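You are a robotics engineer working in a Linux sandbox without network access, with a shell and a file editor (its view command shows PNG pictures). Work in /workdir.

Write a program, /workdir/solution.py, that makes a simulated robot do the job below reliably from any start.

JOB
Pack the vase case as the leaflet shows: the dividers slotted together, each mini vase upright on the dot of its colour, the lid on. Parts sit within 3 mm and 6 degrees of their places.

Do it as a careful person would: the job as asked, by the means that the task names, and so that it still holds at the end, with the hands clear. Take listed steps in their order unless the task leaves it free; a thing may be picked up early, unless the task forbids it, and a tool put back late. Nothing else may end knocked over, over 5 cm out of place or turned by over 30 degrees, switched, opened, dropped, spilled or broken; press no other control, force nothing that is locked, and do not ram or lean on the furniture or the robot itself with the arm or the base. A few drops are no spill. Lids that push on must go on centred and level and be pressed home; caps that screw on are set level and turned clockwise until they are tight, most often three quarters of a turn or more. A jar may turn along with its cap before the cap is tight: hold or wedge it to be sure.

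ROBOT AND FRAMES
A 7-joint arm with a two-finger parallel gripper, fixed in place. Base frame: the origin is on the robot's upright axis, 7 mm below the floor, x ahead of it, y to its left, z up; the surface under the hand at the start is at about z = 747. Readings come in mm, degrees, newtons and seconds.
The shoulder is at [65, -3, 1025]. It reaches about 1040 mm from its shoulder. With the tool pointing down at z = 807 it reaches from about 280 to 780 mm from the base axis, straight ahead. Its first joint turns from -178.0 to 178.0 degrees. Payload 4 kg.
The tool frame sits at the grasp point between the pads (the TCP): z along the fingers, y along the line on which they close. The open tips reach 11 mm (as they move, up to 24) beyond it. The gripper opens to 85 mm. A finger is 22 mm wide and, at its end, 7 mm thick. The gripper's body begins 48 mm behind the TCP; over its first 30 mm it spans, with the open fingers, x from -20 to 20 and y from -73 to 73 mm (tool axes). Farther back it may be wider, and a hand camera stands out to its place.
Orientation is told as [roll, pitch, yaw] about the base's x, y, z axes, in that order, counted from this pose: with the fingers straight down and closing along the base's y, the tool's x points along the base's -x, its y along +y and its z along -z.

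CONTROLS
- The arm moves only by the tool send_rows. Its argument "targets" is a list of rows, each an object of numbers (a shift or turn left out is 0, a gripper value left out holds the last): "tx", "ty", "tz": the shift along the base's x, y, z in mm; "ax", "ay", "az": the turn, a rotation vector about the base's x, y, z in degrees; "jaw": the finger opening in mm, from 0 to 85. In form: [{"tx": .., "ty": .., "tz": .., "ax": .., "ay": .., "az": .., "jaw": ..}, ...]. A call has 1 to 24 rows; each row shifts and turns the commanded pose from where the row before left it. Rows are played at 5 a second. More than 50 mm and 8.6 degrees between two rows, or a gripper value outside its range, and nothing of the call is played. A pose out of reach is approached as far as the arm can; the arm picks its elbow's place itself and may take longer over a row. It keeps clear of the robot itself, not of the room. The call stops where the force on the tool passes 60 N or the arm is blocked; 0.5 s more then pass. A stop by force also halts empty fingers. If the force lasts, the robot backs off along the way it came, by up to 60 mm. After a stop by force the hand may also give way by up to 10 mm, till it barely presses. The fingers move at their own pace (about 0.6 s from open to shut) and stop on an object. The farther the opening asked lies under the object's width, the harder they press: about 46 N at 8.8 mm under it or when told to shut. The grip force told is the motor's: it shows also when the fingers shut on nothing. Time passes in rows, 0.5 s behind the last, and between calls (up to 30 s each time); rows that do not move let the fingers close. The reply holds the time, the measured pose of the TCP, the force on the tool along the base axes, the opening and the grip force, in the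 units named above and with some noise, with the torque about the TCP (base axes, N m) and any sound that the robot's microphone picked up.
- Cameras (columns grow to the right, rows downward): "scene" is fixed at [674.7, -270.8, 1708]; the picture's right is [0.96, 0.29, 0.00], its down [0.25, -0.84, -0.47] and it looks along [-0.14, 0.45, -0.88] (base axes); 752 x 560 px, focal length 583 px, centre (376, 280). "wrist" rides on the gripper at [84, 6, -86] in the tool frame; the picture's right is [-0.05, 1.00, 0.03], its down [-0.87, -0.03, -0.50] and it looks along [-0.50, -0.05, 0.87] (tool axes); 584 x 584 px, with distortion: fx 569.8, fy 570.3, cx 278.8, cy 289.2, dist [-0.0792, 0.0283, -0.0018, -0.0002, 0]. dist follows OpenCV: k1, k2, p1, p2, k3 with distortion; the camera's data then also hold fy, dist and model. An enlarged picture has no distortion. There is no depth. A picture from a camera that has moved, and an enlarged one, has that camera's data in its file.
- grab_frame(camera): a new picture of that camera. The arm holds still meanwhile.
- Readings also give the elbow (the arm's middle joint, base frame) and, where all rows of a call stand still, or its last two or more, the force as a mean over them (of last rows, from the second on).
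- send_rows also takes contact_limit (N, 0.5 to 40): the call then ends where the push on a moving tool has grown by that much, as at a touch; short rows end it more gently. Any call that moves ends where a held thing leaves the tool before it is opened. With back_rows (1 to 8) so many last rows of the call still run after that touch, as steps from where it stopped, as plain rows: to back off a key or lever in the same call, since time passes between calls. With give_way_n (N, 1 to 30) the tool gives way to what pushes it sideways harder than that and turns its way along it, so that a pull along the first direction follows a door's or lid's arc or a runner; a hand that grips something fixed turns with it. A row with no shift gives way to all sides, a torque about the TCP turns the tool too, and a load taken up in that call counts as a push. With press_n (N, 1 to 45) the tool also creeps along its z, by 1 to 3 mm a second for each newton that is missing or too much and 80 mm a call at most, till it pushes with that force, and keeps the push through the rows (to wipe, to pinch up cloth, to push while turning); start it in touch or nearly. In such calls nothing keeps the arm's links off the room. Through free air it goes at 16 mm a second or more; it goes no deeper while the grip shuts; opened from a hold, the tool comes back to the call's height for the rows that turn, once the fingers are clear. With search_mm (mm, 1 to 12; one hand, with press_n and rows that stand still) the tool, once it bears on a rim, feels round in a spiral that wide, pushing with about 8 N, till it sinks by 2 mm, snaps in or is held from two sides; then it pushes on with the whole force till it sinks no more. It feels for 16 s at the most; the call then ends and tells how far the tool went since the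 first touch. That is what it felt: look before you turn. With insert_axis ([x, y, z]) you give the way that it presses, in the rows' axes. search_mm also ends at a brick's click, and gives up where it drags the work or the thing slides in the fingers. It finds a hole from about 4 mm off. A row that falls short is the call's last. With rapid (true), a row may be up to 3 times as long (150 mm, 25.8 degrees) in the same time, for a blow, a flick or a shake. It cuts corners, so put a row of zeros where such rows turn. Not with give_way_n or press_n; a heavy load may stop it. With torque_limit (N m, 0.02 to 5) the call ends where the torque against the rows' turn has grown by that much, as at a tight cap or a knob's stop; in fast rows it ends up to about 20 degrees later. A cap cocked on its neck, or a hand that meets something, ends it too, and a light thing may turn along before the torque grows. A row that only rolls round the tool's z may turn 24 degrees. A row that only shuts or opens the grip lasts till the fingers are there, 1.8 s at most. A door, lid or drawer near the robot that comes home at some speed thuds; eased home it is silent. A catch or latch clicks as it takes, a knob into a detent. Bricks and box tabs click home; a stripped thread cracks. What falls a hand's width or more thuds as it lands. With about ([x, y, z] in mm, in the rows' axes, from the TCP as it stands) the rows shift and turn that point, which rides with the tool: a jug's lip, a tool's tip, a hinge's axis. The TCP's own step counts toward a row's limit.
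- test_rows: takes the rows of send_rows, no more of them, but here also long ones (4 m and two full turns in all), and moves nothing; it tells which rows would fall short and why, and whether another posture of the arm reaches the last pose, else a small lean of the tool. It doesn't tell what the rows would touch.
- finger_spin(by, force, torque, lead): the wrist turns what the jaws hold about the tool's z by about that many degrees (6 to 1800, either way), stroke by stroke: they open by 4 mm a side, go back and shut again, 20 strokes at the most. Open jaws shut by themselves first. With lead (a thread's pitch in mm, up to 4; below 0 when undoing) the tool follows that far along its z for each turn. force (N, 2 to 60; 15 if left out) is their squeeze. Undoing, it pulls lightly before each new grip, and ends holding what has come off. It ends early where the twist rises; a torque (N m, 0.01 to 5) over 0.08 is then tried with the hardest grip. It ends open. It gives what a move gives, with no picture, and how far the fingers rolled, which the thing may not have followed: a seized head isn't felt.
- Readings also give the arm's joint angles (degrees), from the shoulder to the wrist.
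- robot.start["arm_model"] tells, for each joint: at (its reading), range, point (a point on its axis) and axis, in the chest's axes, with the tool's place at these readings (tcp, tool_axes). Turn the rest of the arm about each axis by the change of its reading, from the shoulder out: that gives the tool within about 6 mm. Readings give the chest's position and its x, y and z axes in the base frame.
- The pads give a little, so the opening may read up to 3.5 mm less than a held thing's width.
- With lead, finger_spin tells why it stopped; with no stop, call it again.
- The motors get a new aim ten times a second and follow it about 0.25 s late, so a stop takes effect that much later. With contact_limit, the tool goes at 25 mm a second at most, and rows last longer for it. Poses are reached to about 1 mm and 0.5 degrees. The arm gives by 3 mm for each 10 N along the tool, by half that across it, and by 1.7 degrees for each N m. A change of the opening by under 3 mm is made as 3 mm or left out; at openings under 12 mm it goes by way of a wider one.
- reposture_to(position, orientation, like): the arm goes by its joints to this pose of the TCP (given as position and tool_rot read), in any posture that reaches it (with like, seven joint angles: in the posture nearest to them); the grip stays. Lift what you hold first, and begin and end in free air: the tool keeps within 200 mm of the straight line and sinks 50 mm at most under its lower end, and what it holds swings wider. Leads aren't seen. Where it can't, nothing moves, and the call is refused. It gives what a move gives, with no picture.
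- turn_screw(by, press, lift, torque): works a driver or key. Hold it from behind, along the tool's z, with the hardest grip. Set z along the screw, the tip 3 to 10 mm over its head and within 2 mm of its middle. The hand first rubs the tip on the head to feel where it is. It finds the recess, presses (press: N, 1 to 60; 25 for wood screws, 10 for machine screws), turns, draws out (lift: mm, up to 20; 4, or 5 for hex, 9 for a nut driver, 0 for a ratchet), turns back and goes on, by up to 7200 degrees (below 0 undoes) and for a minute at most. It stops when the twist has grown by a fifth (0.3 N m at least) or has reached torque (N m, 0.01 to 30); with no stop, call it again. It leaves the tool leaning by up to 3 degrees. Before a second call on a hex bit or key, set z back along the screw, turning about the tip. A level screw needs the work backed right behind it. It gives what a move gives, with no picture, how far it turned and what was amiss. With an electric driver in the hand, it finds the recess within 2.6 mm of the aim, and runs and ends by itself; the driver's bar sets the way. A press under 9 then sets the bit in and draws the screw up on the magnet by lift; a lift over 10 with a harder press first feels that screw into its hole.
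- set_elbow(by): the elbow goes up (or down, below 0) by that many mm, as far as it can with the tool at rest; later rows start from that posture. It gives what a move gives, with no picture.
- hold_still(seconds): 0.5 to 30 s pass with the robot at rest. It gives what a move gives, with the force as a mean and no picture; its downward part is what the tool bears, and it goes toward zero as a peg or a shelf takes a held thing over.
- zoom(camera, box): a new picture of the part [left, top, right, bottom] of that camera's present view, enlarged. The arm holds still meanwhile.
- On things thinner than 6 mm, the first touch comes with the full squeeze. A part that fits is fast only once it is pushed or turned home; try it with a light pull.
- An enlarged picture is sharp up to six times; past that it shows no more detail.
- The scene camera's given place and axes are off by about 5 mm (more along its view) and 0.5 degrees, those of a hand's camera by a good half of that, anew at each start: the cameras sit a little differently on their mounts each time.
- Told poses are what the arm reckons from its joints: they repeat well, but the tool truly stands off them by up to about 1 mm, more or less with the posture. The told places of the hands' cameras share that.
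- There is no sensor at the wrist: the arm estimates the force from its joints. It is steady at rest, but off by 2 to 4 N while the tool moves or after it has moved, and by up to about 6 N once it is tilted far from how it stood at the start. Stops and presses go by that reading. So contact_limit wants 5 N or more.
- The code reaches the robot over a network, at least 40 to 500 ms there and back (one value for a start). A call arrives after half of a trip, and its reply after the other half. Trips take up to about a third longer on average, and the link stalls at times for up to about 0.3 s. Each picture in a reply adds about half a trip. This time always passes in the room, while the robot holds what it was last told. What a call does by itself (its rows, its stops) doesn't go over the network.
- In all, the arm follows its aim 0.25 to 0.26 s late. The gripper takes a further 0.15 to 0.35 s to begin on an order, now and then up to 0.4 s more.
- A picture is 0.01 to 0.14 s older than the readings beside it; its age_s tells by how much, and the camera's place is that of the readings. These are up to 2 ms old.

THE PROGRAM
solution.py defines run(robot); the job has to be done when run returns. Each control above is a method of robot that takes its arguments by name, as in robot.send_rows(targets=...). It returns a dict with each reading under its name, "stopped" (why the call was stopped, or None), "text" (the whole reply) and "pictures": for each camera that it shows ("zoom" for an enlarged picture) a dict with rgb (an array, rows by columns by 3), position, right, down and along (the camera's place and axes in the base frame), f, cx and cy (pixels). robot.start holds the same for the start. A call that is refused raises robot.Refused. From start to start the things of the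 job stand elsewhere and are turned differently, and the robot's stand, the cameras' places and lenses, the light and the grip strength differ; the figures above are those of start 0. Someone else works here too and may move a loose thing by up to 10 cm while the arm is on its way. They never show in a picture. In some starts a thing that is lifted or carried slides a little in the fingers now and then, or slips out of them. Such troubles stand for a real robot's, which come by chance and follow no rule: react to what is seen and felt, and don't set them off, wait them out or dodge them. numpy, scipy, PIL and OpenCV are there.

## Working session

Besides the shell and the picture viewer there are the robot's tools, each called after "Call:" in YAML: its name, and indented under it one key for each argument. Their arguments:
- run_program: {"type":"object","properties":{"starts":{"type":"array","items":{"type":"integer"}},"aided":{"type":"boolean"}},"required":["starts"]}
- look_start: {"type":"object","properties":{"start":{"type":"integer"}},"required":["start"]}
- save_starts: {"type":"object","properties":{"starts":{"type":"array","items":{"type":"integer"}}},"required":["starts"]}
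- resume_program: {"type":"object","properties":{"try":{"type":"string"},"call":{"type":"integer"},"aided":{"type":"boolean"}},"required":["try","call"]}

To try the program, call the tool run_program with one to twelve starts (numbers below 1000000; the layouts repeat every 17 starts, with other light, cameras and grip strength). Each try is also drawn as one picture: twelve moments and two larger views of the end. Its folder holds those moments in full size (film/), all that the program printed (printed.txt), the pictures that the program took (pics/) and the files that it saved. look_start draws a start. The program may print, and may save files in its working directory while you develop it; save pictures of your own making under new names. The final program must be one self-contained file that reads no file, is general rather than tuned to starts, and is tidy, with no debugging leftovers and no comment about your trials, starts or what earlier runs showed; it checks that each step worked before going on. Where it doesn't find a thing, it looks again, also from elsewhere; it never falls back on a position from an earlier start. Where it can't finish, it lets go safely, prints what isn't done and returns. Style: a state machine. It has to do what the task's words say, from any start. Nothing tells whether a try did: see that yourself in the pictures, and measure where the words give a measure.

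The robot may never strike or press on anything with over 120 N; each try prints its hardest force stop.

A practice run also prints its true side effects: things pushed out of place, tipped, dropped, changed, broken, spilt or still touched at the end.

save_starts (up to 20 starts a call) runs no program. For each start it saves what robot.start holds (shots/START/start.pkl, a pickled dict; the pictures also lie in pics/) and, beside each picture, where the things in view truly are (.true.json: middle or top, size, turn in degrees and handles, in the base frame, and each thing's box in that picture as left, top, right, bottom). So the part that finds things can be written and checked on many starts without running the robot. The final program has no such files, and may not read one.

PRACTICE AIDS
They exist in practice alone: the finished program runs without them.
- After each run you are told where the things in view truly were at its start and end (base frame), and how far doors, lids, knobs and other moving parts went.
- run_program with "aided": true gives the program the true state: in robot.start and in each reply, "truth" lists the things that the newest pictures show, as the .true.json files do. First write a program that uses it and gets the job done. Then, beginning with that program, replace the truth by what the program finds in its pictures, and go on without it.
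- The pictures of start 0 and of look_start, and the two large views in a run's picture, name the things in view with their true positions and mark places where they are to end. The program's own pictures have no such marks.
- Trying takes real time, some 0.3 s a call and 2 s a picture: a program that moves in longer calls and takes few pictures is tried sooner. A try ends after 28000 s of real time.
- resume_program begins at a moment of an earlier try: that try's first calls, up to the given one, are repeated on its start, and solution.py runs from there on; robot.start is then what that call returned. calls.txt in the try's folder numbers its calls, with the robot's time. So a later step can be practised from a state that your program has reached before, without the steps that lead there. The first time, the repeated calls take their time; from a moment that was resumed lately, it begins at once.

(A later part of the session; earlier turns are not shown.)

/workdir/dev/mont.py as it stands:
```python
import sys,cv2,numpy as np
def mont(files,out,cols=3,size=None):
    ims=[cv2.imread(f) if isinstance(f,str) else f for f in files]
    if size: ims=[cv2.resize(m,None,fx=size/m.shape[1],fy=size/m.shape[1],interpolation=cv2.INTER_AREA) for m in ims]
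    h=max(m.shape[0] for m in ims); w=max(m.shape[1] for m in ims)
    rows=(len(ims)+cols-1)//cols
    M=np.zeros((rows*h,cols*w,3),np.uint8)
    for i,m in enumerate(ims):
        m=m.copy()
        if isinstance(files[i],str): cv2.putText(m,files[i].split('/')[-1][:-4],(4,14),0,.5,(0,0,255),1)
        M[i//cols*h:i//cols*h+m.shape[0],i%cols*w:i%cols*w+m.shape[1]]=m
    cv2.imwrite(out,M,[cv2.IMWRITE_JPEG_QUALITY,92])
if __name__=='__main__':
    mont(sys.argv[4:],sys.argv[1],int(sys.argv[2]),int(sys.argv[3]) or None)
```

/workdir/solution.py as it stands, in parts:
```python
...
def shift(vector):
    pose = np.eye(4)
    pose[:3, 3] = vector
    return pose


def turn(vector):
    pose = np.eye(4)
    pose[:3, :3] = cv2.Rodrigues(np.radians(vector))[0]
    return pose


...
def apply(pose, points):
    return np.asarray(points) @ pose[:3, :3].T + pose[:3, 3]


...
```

Call:
run_program:
  starts: [1,2,7,8,10,12,13,14,16,22]
  aided: true

```text
start 1: the program ran to its end; ended at 50 s after 34 calls; force stops 0; side effects: none; picture: runs/006_start1/film.png
truly, at the start (base frame, mm): vase case middle [607.0, 268.0, 766.0], turned -90.0 degrees; long divider middle [686.0, 377.0, 764.0], turned 135.0 degrees; short divider middle [493.0, 485.0, 764.0], turned 139.0 degrees; short divider middle [536.0, 509.0, 764.0], turned 138.0 degrees; red mini vase middle [497.0, 154.0, 772.0], turned -160.0 degrees; orange mini vase middle [789.0, -54.0, 777.0], turned -89.0 degrees; yellow mini vase middle [676.0, 36.0, 777.0], turned 132.0 degrees; green mini vase middle [780.0, 259.0, 777.0], turned 33.0 degrees; blue mini vase middle [732.0, 163.0, 777.0], turned -34.0 degrees; purple mini vase middle [906.0, 138.0, 777.0], turned 97.0 degrees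; clear case lid middle [333.0, 448.0, 781.0], turned -98.0 degrees
truly, at the end (base frame, mm): vase case middle [607.0, 268.0, 766.0], turned -90.0 degrees; long divider middle [686.0, 377.0, 764.0], turned 135.0 degrees; short divider middle [493.0, 485.0, 764.0], turned 139.0 degrees; short divider middle [536.0, 509.0, 764.0], turned 138.0 degrees; red mini vase middle [497.0, 154.0, 772.0], turned -160.0 degrees; orange mini vase middle [789.0, -54.0, 777.0], turned -89.0 degrees; yellow mini vase middle [676.0, 36.0, 777.0], turned 132.0 degrees; green mini vase middle [780.0, 259.0, 777.0], turned 33.0 degrees; blue mini vase middle [732.0, 163.0, 777.0], turned -34.0 degrees; purple mini vase middle [906.0, 138.0, 777.0], turned 97.0 degrees; clear case lid middle [333.0, 448.0, 781.0], turned -98.0 degrees; blue project board middle [613.0, 297.0, 749.0], turned -45.0 degrees

start 2: the program ran to its end; ended at 49 s after 33 calls; force stops 0; side effects: none; picture: runs/006_start2/film.png
truly, at the start (base frame, mm): vase case middle [436.0, 296.0, 770.0], turned -132.0 degrees; long divider middle [519.0, 372.0, 768.0], turned 132.0 degrees; short divider middle [359.0, 503.0, 768.0], turned 132.0 degrees; short divider middle [385.0, 515.0, 768.0], turned 137.0 degrees; red mini vase middle [760.0, 5.0, 766.0], turned 67.0 degrees; orange mini vase middle [625.0, -93.0, 772.0], turned -51.0 degrees; yellow mini vase middle [736.0, 128.0, 780.0], turned -62.0 degrees; green mini vase middle [543.0, -66.0, 775.0], turned -4.0 degrees; blue mini vase middle [369.0, 175.0, 780.0], turned -72.0 degrees; purple mini vase middle [622.0, 156.0, 780.0], turned -34.0 degrees; clear case lid middle [231.0, 479.0, 784.0], turned -23.0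 degrees; blue project board middle [450.0, 310.0, 753.0], turned -48.0 degrees
truly, at the end (base frame, mm): vase case middle [436.0, 296.0, 770.0], turned -132.0 degrees; long divider middle [519.0, 372.0, 768.0], turned 132.0 degrees; short divider middle [359.0, 503.0, 768.0], turned 132.0 degrees; short divider middle [385.0, 515.0, 768.0], turned 137.0 degrees; red mini vase middle [760.0, 5.0, 766.0], turned 67.0 degrees; orange mini vase middle [625.0, -93.0, 772.0], turned -51.0 degrees; yellow mini vase middle [736.0, 128.0, 780.0], turned -62.0 degrees; green mini vase middle [543.0, -66.0, 775.0], turned -4.0 degrees; blue mini vase middle [369.0, 175.0, 780.0], turned -72.0 degrees; purple mini vase middle [622.0, 156.0, 780.0], turned -34.0 degrees; clear case lid middle [231.0, 479.0, 784.0], turned -23.0 degrees; blue project board middle [450.0, 310.0, 753.0], turned -48.0 degrees; vase case leaflet middle [674.0, 520.0, 878.0], turned -46.0 degrees
case [ 70.2  40.   52.   93.7 -28.4  64.9 -72. ] [  39.   32.    0.   93.    5.   59. -102.]

start 7: the program ran to its end; ended at 45 s after 33 calls; force stops 0; side effects: none; picture: runs/006_start7/film.png
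truly, at the start (base frame, mm): vase case middle [485.0, 255.0, 764.0], turned 120.0 degrees; long divider middle [623.0, 379.0, 762.0], turned 133.0 degrees; short divider middle [436.0, 485.0, 762.0], turned 134.0 degrees; short divider middle [487.0, 505.0, 762.0], turned 134.0 degrees; red mini vase middle [870.0, 127.0, 775.0], turned 86.0 degrees; orange mini vase middle [736.0, 235.0, 775.0], turned -45.0 degrees; yellow mini vase middle [542.0, 101.0, 775.0], turned -174.0 degrees; green mini vase middle [717.0, -65.0, 775.0], turned 113.0 degrees; blue mini vase middle [661.0, -2.0, 775.0], turned 2.0 degrees; purple mini vase middle [798.0, 46.0, 775.0], turned 115.0 degrees; clear case lid middle [347.0, 447.0, 779.0], turned -48.0 degrees; blue project board middle [553.0, 288.0, 747.0], turned -48.0 degrees
truly, at the end (base frame, mm): vase case middle [485.0, 255.0, 764.0], turned 120.0 degrees; long divider middle [623.0, 379.0, 762.0], turned 133.0 degrees; short divider middle [436.0, 485.0, 762.0], turned 134.0 degrees; short divider middle [487.0, 505.0, 762.0], turned 134.0 degrees; red mini vase middle [870.0, 127.0, 775.0], turned 86.0 degrees; orange mini vase middle [736.0, 235.0, 775.0], turned -45.0 degrees; yellow mini vase middle [542.0, 101.0, 775.0], turned -174.0 degrees; green mini vase middle [717.0, -65.0, 775.0], turned 113.0 degrees; blue mini vase middle [661.0, -2.0, 775.0], turned 2.0 degrees; purple mini vase middle [798.0, 46.0, 775.0], turned 115.0 degrees; clear case lid middle [347.0, 447.0, 779.0], turned -48.0 degrees; blue project board middle [553.0, 288.0, 747.0], turned -48.0 degrees; vase case leaflet middle [782.0, 498.0, 871.0], turned -43.0 degrees

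start 8: the program ran to its end; ended at 48 s after 34 calls; force stops 0; side effects: none; picture: runs/006_start8/film.png
truly, at the start (base frame, mm): vase case middle [464.0, 265.0, 766.0], turned -64.0 degrees; long divider middle [582.0, 364.0, 764.0], turned 132.0 degrees; short divider middle [421.0, 495.0, 764.0], turned 132.0 degrees; short divider middle [442.0, 532.0, 764.0], turned 130.0 degrees; red mini vase middle [793.0, 62.0, 776.0], turned -48.0 degrees; orange mini vase middle [713.0, 272.0, 776.0], turned 161.0 degrees; yellow mini vase middle [630.0, 239.0, 776.0], turned 114.0 degrees; green mini vase middle [765.0, -69.0, 762.0], turned -149.0 degrees; blue mini vase middle [549.0, -8.0, 771.0], turned 4.0 degrees; purple mini vase middle [511.0, 111.0, 776.0], turned 94.0 degrees; clear case lid middle [306.0, 467.0, 780.0], turned -81.0 degrees
truly, at the end (base frame, mm): vase case middle [464.0, 265.0, 766.0], turned -64.0 degrees; long divider middle [582.0, 364.0, 764.0], turned 132.0 degrees; short divider middle [421.0, 495.0, 764.0], turned 132.0 degrees; short divider middle [442.0, 532.0, 764.0], turned 130.0 degrees; red mini vase middle [793.0, 62.0, 776.0], turned -48.0 degrees; orange mini vase middle [713.0, 272.0, 776.0], turned 161.0 degrees; yellow mini vase middle [630.0, 239.0, 776.0], turned 114.0 degrees; green mini vase middle [765.0, -69.0, 762.0], turned -149.0 degrees; blue mini vase middle [549.0, -8.0, 771.0], turned 4.0 degrees; purple mini vase middle [511.0, 111.0, 776.0], turned 94.0 degrees; clear case lid middle [306.0, 467.0, 780.0], turned -81.0 degrees; blue project board middle [513.0, 302.0, 749.0], turned -48.0 degrees

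start 10: the program ran to its end; ended at 62 s after 34 calls; force stops 0; side effects: none; picture: runs/006_start10/film.png
truly, at the start (base frame, mm): vase case middle [446.0, 221.0, 764.0], turned -74.0 degrees; long divider middle [621.0, 342.0, 762.0], turned 132.0 degrees; short divider middle [460.0, 465.0, 762.0], turned 137.0 degrees; short divider middle [473.0, 513.0, 762.0], turned 131.0 degrees; red mini vase middle [673.0, 180.0, 774.0], turned -14.0 degrees; orange mini vase middle [626.0, -10.0, 770.0], turned -87.0 degrees; yellow mini vase middle [886.0, 93.0, 774.0], turned -19.0 degrees; green mini vase middle [568.0, 80.0, 774.0], turned -19.0 degrees; blue mini vase middle [705.0, 1.0, 774.0], turned 129.0 degrees; purple mini vase middle [760.0, 165.0, 774.0], turned -137.0 degrees; clear case lid middle [255.0, 423.0, 778.0], turned 75.0 degrees
truly, at the end (base frame, mm): vase case middle [446.0, 221.0, 764.0], turned -74.0 degrees; long divider middle [621.0, 342.0, 762.0], turned 132.0 degrees; short divider middle [460.0, 465.0, 762.0], turned 137.0 degrees; short divider middle [473.0, 513.0, 762.0], turned 131.0 degrees; red mini vase middle [673.0, 180.0, 774.0], turned -14.0 degrees; orange mini vase middle [626.0, -10.0, 770.0], turned -87.0 degrees; green mini vase middle [568.0, 80.0, 774.0], turned -19.0 degrees; blue mini vase middle [705.0, 1.0, 774.0], turned 129.0 degrees; purple mini vase middle [760.0, 165.0, 774.0], turned -137.0 degrees; clear case lid middle [255.0, 423.0, 778.0], turned 75.0 degrees; blue project board middle [570.0, 280.0, 747.0], turned -43.0 degrees

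start 12: the program ran to its end; ended at 57 s after 33 calls; force stops 0; side effects: none; picture: runs/006_start12/film.png
truly, at the start (base frame, mm): vase case middle [489.0, 387.0, 763.0], turned 49.0 degrees; long divider middle [615.0, 433.0, 761.0], turned 138.0 degrees; short divider middle [470.0, 549.0, 761.0], turned 140.0 degrees; short divider middle [494.0, 563.0, 761.0], turned 126.0 degrees; red mini vase middle [640.0, 108.0, 774.0], turned -79.0 degrees; orange mini vase middle [880.0, 124.0, 774.0], turned 79.0 degrees; yellow mini vase middle [825.0, 155.0, 774.0], turned 31.0 degrees; green mini vase middle [702.0, 320.0, 774.0], turned 57.0 degrees; blue mini vase middle [605.0, 261.0, 774.0], turned 4.0 degrees; purple mini vase middle [732.0, 67.0, 774.0], turned -109.0 degrees; clear case lid middle [279.0, 506.0, 778.0], turned 16.0 degrees; blue project board middle [549.0, 345.0, 746.0], turned -48.0 degrees
truly, at the end (base frame, mm): vase case middle [489.0, 387.0, 763.0], turned 49.0 degrees; long divider middle [615.0, 433.0, 761.0], turned 138.0 degrees; short divider middle [470.0, 549.0, 761.0], turned 140.0 degrees; short divider middle [494.0, 563.0, 761.0], turned 126.0 degrees; red mini vase middle [640.0, 108.0, 774.0], turned -79.0 degrees; orange mini vase middle [880.0, 124.0, 774.0], turned 79.0 degrees; yellow mini vase middle [825.0, 155.0, 774.0], turned 31.0 degrees; blue mini vase middle [605.0, 261.0, 774.0], turned 4.0 degrees; purple mini vase middle [732.0, 67.0, 774.0], turned -109.0 degrees; clear case lid middle [279.0, 506.0, 778.0], turned 16.0 degrees; blue project board middle [549.0, 345.0, 746.0], turned -48.0 degrees

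start 13: the program ran to its end; ended at 54 s after 33 calls; force stops 0; side effects: none; picture: runs/006_start13/film.png
truly, at the start (base frame, mm): vase case middle [329.0, 328.0, 774.0], turned 84.0 degrees; long divider middle [446.0, 484.0, 772.0], turned 141.0 degrees; short divider middle [280.0, 604.0, 772.0], turned 140.0 degrees; short divider middle [294.0, 633.0, 772.0], turned 158.0 degrees; red mini vase middle [670.0, 376.0, 785.0], turned 111.0 degrees; orange mini vase middle [246.0, 454.0, 785.0], turned 139.0 degrees; yellow mini vase middle [532.0, 257.0, 785.0], turned -7.0 degrees; green mini vase middle [664.0, 104.0, 785.0], turned -40.0 degrees; blue mini vase middle [569.0, 84.0, 785.0], turned 87.0 degrees; purple mini vase middle [644.0, 204.0, 785.0], turned -117.0 degrees; clear case lid middle [128.0, 504.0, 789.0], turned 65.0 degrees; blue project board middle [404.0, 419.0, 757.0], turned -40.0 degrees
truly, at the end (base frame, mm): vase case middle [329.0, 328.0, 774.0], turned 84.0 degrees; long divider middle [446.0, 484.0, 772.0], turned 141.0 degrees; short divider middle [280.0, 604.0, 772.0], turned 140.0 degrees; short divider middle [294.0, 633.0, 772.0], turned 158.0 degrees; red mini vase middle [670.0, 376.0, 785.0], turned 111.0 degrees; orange mini vase middle [246.0, 454.0, 785.0], turned 139.0 degrees; yellow mini vase middle [532.0, 257.0, 785.0], turned -7.0 degrees; green mini vase middle [664.0, 104.0, 785.0], turned -40.0 degrees; blue mini vase middle [569.0, 84.0, 785.0], turned 87.0 degrees; purple mini vase middle [644.0, 204.0, 785.0], turned -117.0 degrees; clear case lid middle [128.0, 504.0, 789.0], turned 65.0 degrees; blue project board middle [404.0, 419.0, 757.0], turned -40.0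 degrees

start 14: the program ran to its end; ended at 50 s after 33 calls; force stops 0; side effects: none; picture: runs/006_start14/film.png
truly, at the start (base frame, mm): vase case middle [459.0, 243.0, 770.0], turned -51.0 degrees; long divider middle [590.0, 320.0, 769.0], turned 132.0 degrees; short divider middle [443.0, 459.0, 769.0], turned 133.0 degrees; short divider middle [442.0, 497.0, 769.0], turned 138.0 degrees; red mini vase middle [685.0, 47.0, 781.0], turned -12.0 degrees; orange mini vase middle [525.0, -26.0, 777.0], turned -76.0 degrees; yellow mini vase middle [781.0, 58.0, 781.0], turned -47.0 degrees; green mini vase middle [440.0, 101.0, 781.0], turned 173.0 degrees; blue mini vase middle [551.0, 83.0, 781.0], turned 40.0 degrees; purple mini vase middle [782.0, -123.0, 766.0], turned -104.0 degrees; clear case lid middle [237.0, 453.0, 785.0], turned -146.0 degrees; blue project board middle [517.0, 256.0, 753.0], turned -48.0 degrees; vase case leaflet middle [694.0, 488.0, 878.0], turned -46.0 degrees
truly, at the end (base frame, mm): vase case middle [459.0, 243.0, 770.0], turned -51.0 degrees; long divider middle [590.0, 320.0, 769.0], turned 132.0 degrees; short divider middle [443.0, 459.0, 769.0], turned 133.0 degrees; short divider middle [442.0, 497.0, 769.0], turned 138.0 degrees; red mini vase middle [685.0, 47.0, 781.0], turned -12.0 degrees; orange mini vase middle [525.0, -26.0, 777.0], turned -76.0 degrees; yellow mini vase middle [781.0, 58.0, 781.0], turned -47.0 degrees; green mini vase middle [440.0, 101.0, 781.0], turned 173.0 degrees; blue mini vase middle [551.0, 83.0, 781.0], turned 40.0 degrees; clear case lid middle [237.0, 453.0, 785.0], turned -146.0 degrees; blue project board middle [517.0, 256.0, 753.0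], turned -48.0 degrees

start 16: the program ran to its end; ended at 63 s after 33 calls; force stops 0; side effects: none; picture: runs/006_start16/film.png
truly, at the start (base frame, mm): vase case middle [486.0, 265.0, 773.0], turned -139.0 degrees; long divider middle [586.0, 383.0, 771.0], turned 141.0 degrees; short divider middle [392.0, 457.0, 771.0], turned 150.0 degrees; short divider middle [425.0, 498.0, 771.0], turned 124.0 degrees; red mini vase middle [695.0, 199.0, 784.0], turned 55.0 degrees; orange mini vase middle [612.0, 246.0, 784.0], turned 128.0 degrees; yellow mini vase middle [698.0, 301.0, 784.0], turned -144.0 degrees; green mini vase middle [595.0, 92.0, 784.0], turned 75.0 degrees; blue mini vase middle [865.0, 105.0, 784.0], turned -85.0 degrees; purple mini vase middle [769.0, -13.0, 784.0], turned 0.0 degrees; clear case lid middle [247.0, 409.0, 788.0], turned -76.0 degrees
truly, at the end (base frame, mm): vase case middle [486.0, 265.0, 773.0], turned -139.0 degrees; long divider middle [586.0, 383.0, 771.0], turned 141.0 degrees; short divider middle [392.0, 457.0, 771.0], turned 150.0 degrees; short divider middle [425.0, 498.0, 771.0], turned 124.0 degrees; red mini vase middle [695.0, 199.0, 784.0], turned 55.0 degrees; orange mini vase middle [612.0, 246.0, 784.0], turned 128.0 degrees; yellow mini vase middle [698.0, 301.0, 784.0], turned -144.0 degrees; green mini vase middle [595.0, 92.0, 784.0], turned 75.0 degrees; blue mini vase middle [865.0, 105.0, 784.0], turned -85.0 degrees; purple mini vase middle [769.0, -13.0, 784.0], turned 0.0 degrees; clear case lid middle [247.0, 409.0, 788.0], turned -76.0 degrees; blue project board middle [523.0, 292.0, 756.0], turned -39.0 degrees

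start 22: the program ran to its end; ended at 50 s after 33 calls; force stops 0; side effects: none; picture: runs/006_start22/film.png
truly, at the start (base frame, mm): vase case middle [528.0, 266.0, 757.0], turned -146.0 degrees; long divider middle [609.0, 371.0, 755.0], turned 128.0 degrees; short divider middle [429.0, 487.0, 755.0], turned 134.0 degrees; short divider middle [464.0, 512.0, 755.0], turned 132.0 degrees; red mini vase middle [689.0, 249.0, 767.0], turned 34.0 degrees; orange mini vase middle [501.0, 65.0, 763.0], turned -61.0 degrees; yellow mini vase middle [829.0, 121.0, 767.0], turned -114.0 degrees; green mini vase middle [375.0, 302.0, 767.0], turned 96.0 degrees; blue mini vase middle [651.0, -24.0, 767.0], turned 94.0 degrees; purple mini vase middle [776.0, 176.0, 767.0], turned -144.0 degrees; clear case lid middle [259.0, 478.0, 772.0], turned -12.0 degrees; blue project board middle [532.0, 293.0, 740.0], turned -46.0 degrees
truly, at the end (base frame, mm): vase case middle [528.0, 266.0, 757.0], turned -146.0 degrees; long divider middle [609.0, 371.0, 755.0], turned 128.0 degrees; short divider middle [429.0, 487.0, 755.0], turned 134.0 degrees; short divider middle [464.0, 512.0, 755.0], turned 132.0 degrees; red mini vase middle [689.0, 249.0, 767.0], turned 34.0 degrees; orange mini vase middle [501.0, 65.0, 763.0], turned -61.0 degrees; yellow mini vase middle [829.0, 121.0, 767.0], turned -114.0 degrees; green mini vase middle [375.0, 302.0, 767.0], turned 96.0 degrees; blue mini vase middle [651.0, -24.0, 767.0], turned 94.0 degrees; purple mini vase middle [776.0, 176.0, 767.0], turned -144.0 degrees; clear case lid middle [259.0, 478.0, 772.0], turned -12.0 degrees; blue project board middle [532.0, 293.0, 740.0], turned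 -46.0 degrees; vase case leaflet middle [667.0, 582.0, 865.0], turned -42.0 degrees
```

```bash
cd /workdir; python3 -c "
import pickle,cv2,sys,glob
sys.path.insert(0,'dev')
from mont import mont
ims=[]
for s in (1,2,7,8,10,12,13,14,16,22):
    d=pickle.load(open(f'runs/006_start{s}/log.pkl','rb'))
    for t,p in d['log']:
        if t=='survey':
            m=p['rgb'][...,::-1].copy(); cv2.putText(m,str(s),(4,30),0,1,(0,0,255),2); ims.append(m)
mont(ims,'v/a.jpg',6,320)
"
```

```text
(no output)
```

View /workdir/v/a.jpg

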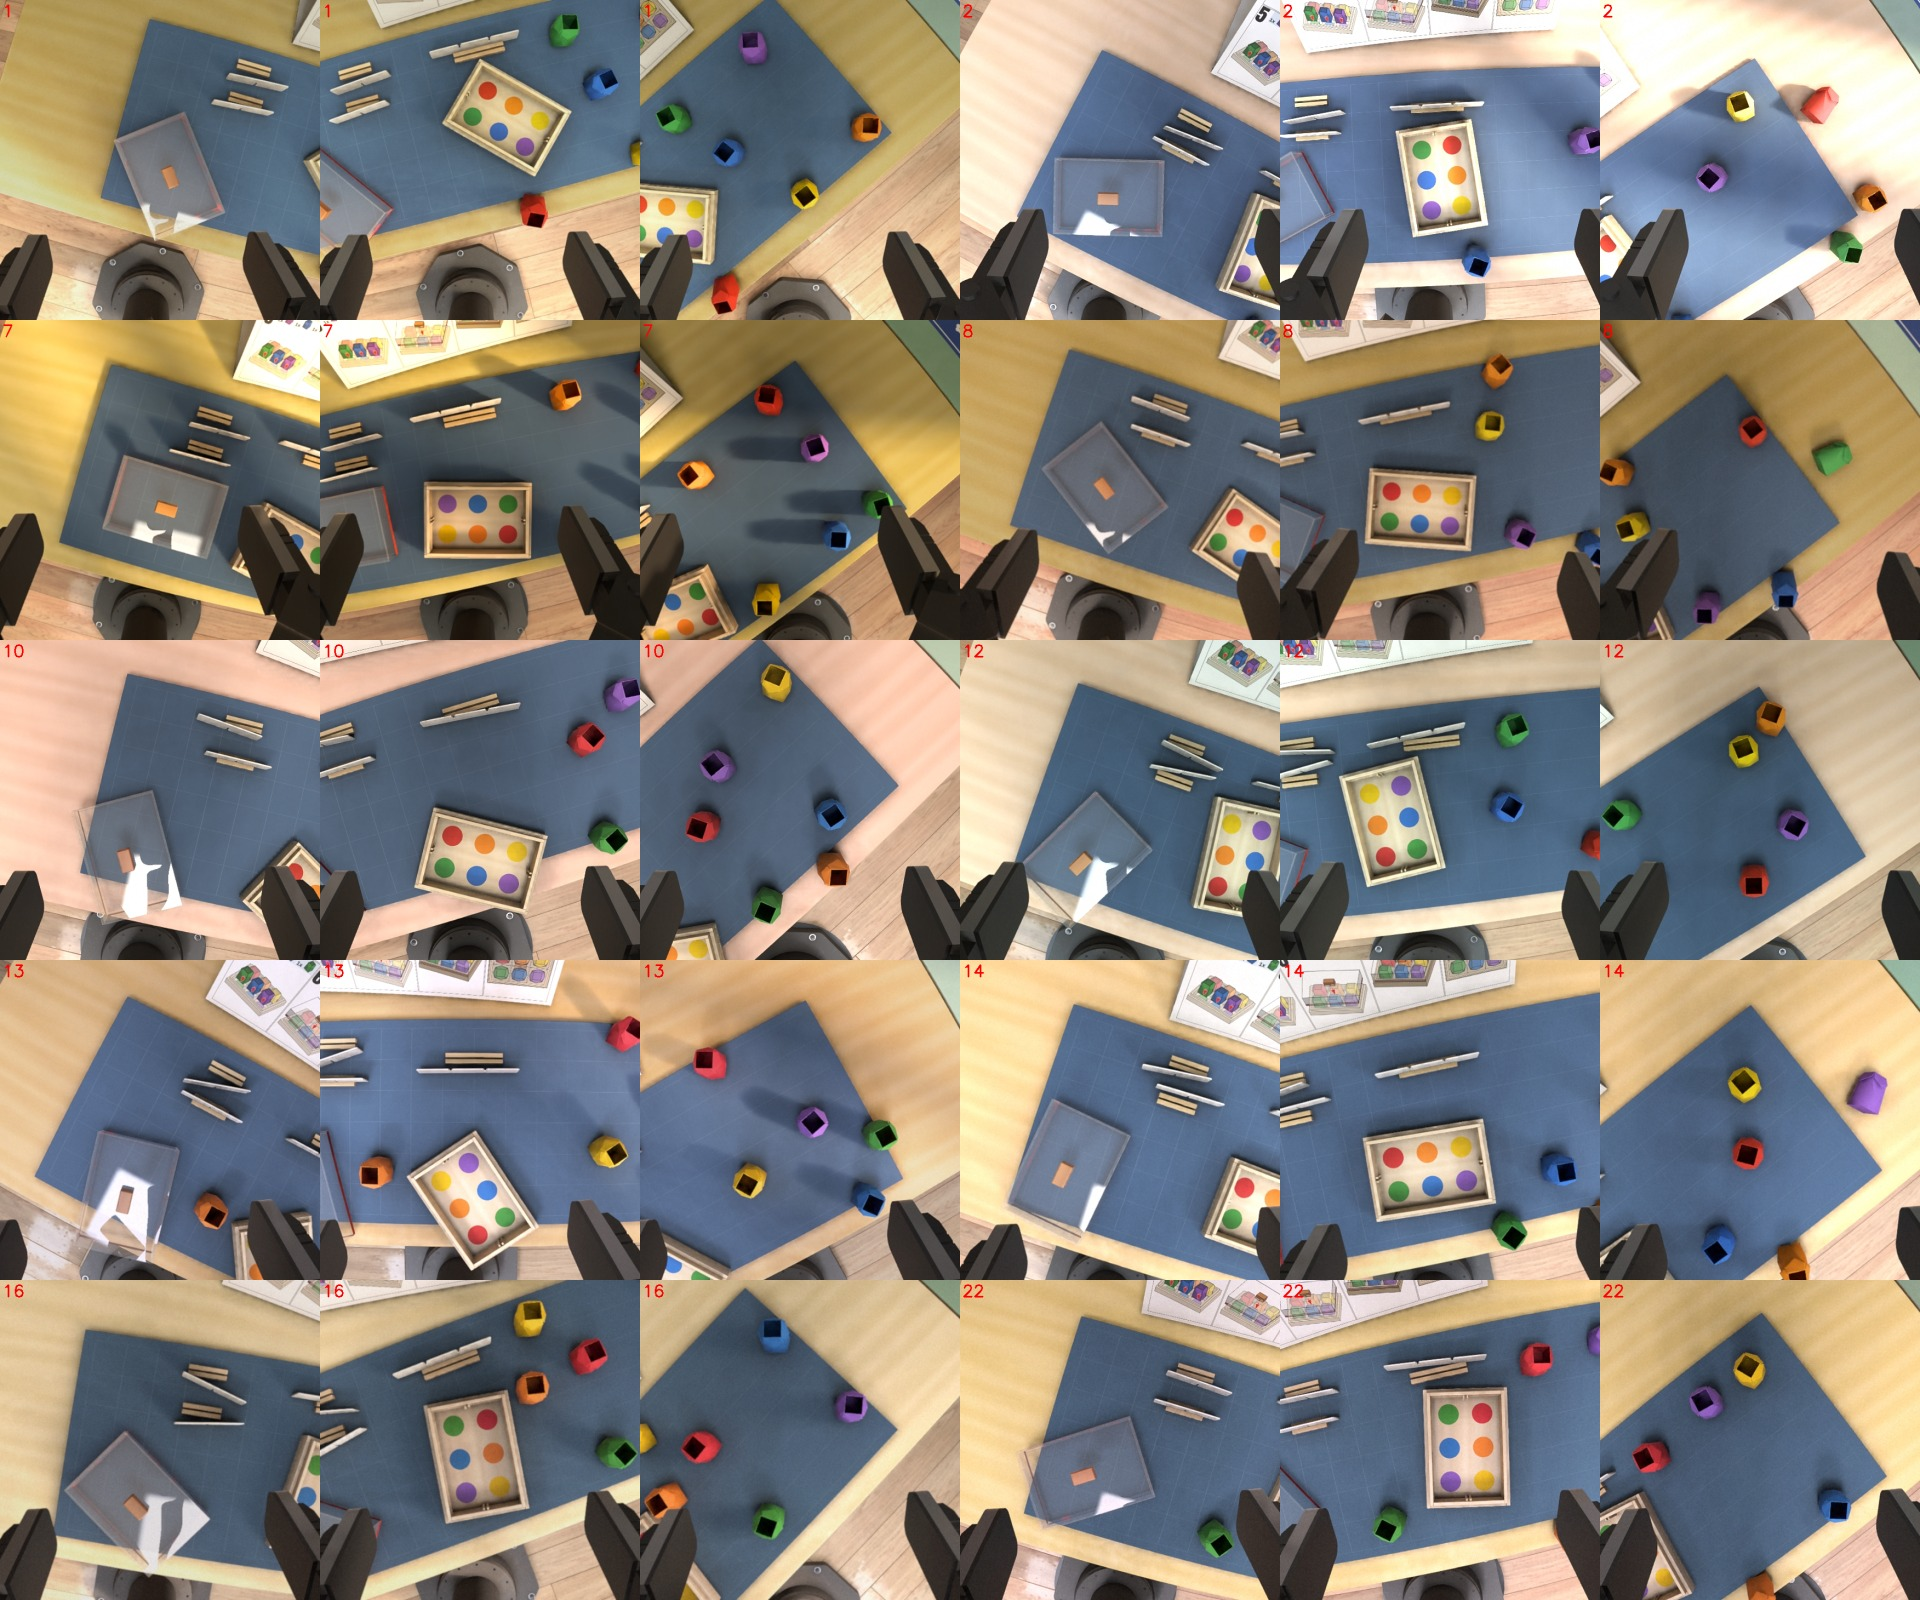

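```bash
cd /workdir; cat > dev/col.py <<'EOF'
import pickle,cv2,numpy as np,sys
sys.path.insert(0,'.')
from solution import *
def proj(p,P):
    R=np.array([p['right'],p['down'],p['along']]); Q=(np.atleast_2d(P)-p['position'])@R.T
    K=np.array([[p['f'],0,p['cx']],[0,p.get('fy',p['f']),p['cy']],[0,0,1]])
    return cv2.projectPoints(Q,np.zeros(3),np.zeros(3),K,p.get('dist',np.zeros(5)))[0][:,0]
out={}
for s in (1,2,7,8,10,12,13,14,16,22):
    d=pickle.load(open(f'runs/006_start{s}/log.pkl','rb')); T=d['truth']
    def pose(n): t=T[n][0]; return shift([*t['centre'][:2],t['foot_top_z'][0]])@turn(Z*t['yaw'])
    def samp(p,P,n,vmin=0):
        u=proj(p,P).round().astype(int).clip(0,583); h=cv2.cvtColor(cv2.GaussianBlur(p['rgb'].astype('f4')/255,(0,0),1),cv2.COLOR_RGB2HSV)[u[:,1],u[:,0]]
        h=h[h[:,2]>vmin]; h[:,0]=(h[:,0]+30)%360-30; out.setdefault(n,[]).append(np.percentile(h,[15,50,85],axis=0))
    a=np.linspace(0,6.28,40); ring=np.c_[np.cos(a),np.sin(a),0*a]; first=True
    for t,p in d['log']:
        if 'mini' in t:
            samp(p,np.array(T[t][0]['centre'])+ring*19+[0,0,14],t)
            if 'blue' in t: samp(p,np.array(T[t][0]['centre'])+ring*27+[0,0,14],'shadow'); samp(p,np.array(T[t][0]['centre'])+ring*55,'board')
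        if t=='case' and first:
            first=False
            for i in(-1,0,1):
                for j in (-1,1): samp(p,apply(pose('vase case'),ring*8+[50*i,25*j,5]),f'dot{i}{j}')
            samp(p,apply(pose('vase case'),ring*[60,4,0]+[0,0,5]),'floor'); samp(p,apply(pose('vase case'),ring*[60,0,0]+[0,52.5,32]),'rim')
        if t=='lid':
            samp(p,apply(pose('clear case lid'),ring*4+[0,0,62]),'handle')
        if t=='long': 
            h=p['rgb'].min(2); u=proj(p,apply(pose('long divider'),[[x,0,28] for x in list(range(-70,-55))+list(range(55,70))])).astype(int)
            c=np.array([max((p['rgb'][y+k,x] for k in range(-8,9)),key=lambda c:c.min()) for x,y in u]); h=cv2.cvtColor(c[None].astype('f4')/255,cv2.COLOR_RGB2HSV)[0]; out.setdefault('div',[]).append(np.percentile(h,[15,50,85],axis=0))
    samp(d['log'][0][1],apply(pose('blue project board'),ring*15+[-450,0,0]),'table')
for k,v in out.items():
    v=np.array(v); print(k.ljust(17),'H',v[:,0,0].min().round(),v[:,1,0].round().astype(int).tolist(),v[:,2,0].max().round(),'S',(v[:,1,1]*100).astype(int).tolist(),'V',int(v[:,0,2].min()*100),int(v[:,2,2].max()*100))
EOF
python3 dev/col.py | tr -d ,
```

```text
red mini vase     H -4.0 [2 -2 11 11 -1 3 7 7 -1 1] 229.0 S [76 59 74 83 62 67 57 43 57 65] V 11 99
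orange mini vase  H 19.0 [24 22 43 29 26 25 34 28 28 27] 222.0 S [83 75 14 84 68 79 53 78 58 73] V 27 99
yellow mini vase  H 37.0 [45 46 52 48 51 49 69 55 51 57] 220.0 S [85 50 75 82 79 74 28 35 62 51] V 26 99
green mini vase   H 44.0 [111 103 115 115 118 116 107 127 108 118] 218.0 S [54 48 53 50 50 44 53 48 52 49] V 16 90
blue mini vase    H 35.0 [214 217 181 221 212 220 203 221 210 213] 222.0 S [63 61 15 52 64 57 46 49 58 64] V 22 99
shadow            H 11.0 [208 219 199 39 210 221 190 221 207 207] 222.0 S [34 26 18 45 39 35 28 40 32 38] V 25 99
board             H 10.0 [207 31 194 41 209 220 193 220 206 207] 221.0 S [34 26 19 31 39 34 22 38 31 38] V 34 99
purple mini vase  H 140.0 [279 283 294 290 264 281 274 272 280 268] 309.0 S [44 43 16 41 42 44 21 50 42 40] V 21 99
dot-1-1           H 103.0 [111 109 106 111 119 113 116 120 103 116] 122.0 S [53 53 55 59 52 45 52 44 54 49] V 33 71
dot-11            H -4.0 [6 -1 5 4 4 -2 9 2 -4 0] 9.0 S [77 75 73 82 71 69 73 68 69 65] V 61 99
dot0-1            H 208.0 [216 218 211 217 215 218 211 218 209 212] 219.0 S [61 65 52 66 67 62 59 63 55 63] V 48 95
dot01             H 22.0 [28 23 29 27 30 25 34 28 23 31] 35.0 S [82 79 78 86 78 74 75 68 71 64] V 71 99
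dot1-1            H 265.0 [275 271 309 283 266 278 281 272 278 266] 310.0 S [46 51 37 49 46 48 37 47 40 44] V 48 85
dot11             H 42.0 [48 43 54 46 53 43 57 47 45 52] 58.0 S [84 87 65 93 81 82 71 80 77 75] V 71 99
floor             H 19.0 [35 29 39 34 50 21 63 27 36 66] 95.0 S [29 22 33 31 18 20 20 11 23 10] V 73 99
rim               H 21.0 [37 57 32 37 52 33 43 28 49 72] 161.0 S [29 10 56 30 17 8 44 8 11 7] V 36 99
div               H 0.0 [39 0 137 34 0 295 186 0 0 193] 343.0 S [7 0 7 3 0 5 13 0 0 5] V 15 100
handle            H 11.0 [24 19 27 22 18 29 15 22 22 12] 30.0 S [42 29 65 45 34 35 31 32 43 32] V 42 93
table             H 21.0 [41 30 42 39 21 35 33 41 36 38] 43.0 S [53 19 58 50 30 24 37 34 31 39] V 66 99
```

```bash
cd /workdir; python3 -c "
import pickle,cv2,sys,glob
sys.path.insert(0,'dev')
from mont import mont
ims=[]
for s in (2,7,8,12,13):
    d=pickle.load(open(f'runs/006_start{s}/log.pkl','rb'))
    L=d['log']
    for t,p in L[3:10]+L[-3:]:
            m=p['rgb'][...,::-1].copy(); cv2.putText(m,str(s),(4,40),0,1.5,(0,0,255),3); ims.append(m)
mont(ims,'v/a.jpg',10,195)
print({k:v for k,v in L[4][1].items() if k!='rgb'},L[4][1]['rgb'].dtype)
"
```

```text
{'position': array([ 246. ,  454.7, 1044.5]), 'right': array([ 9.244e-01, -3.815e-01,  7.000e-04]), 'down': array([-0.3815, -0.9244,  0.0028]), 'along': array([-4.0e-04, -2.8e-03, -1.0e+00]), 'f': 1145.9, 'cx': 292.0, 'cy': 292.4, 'age_s': 0.053} uint8
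```

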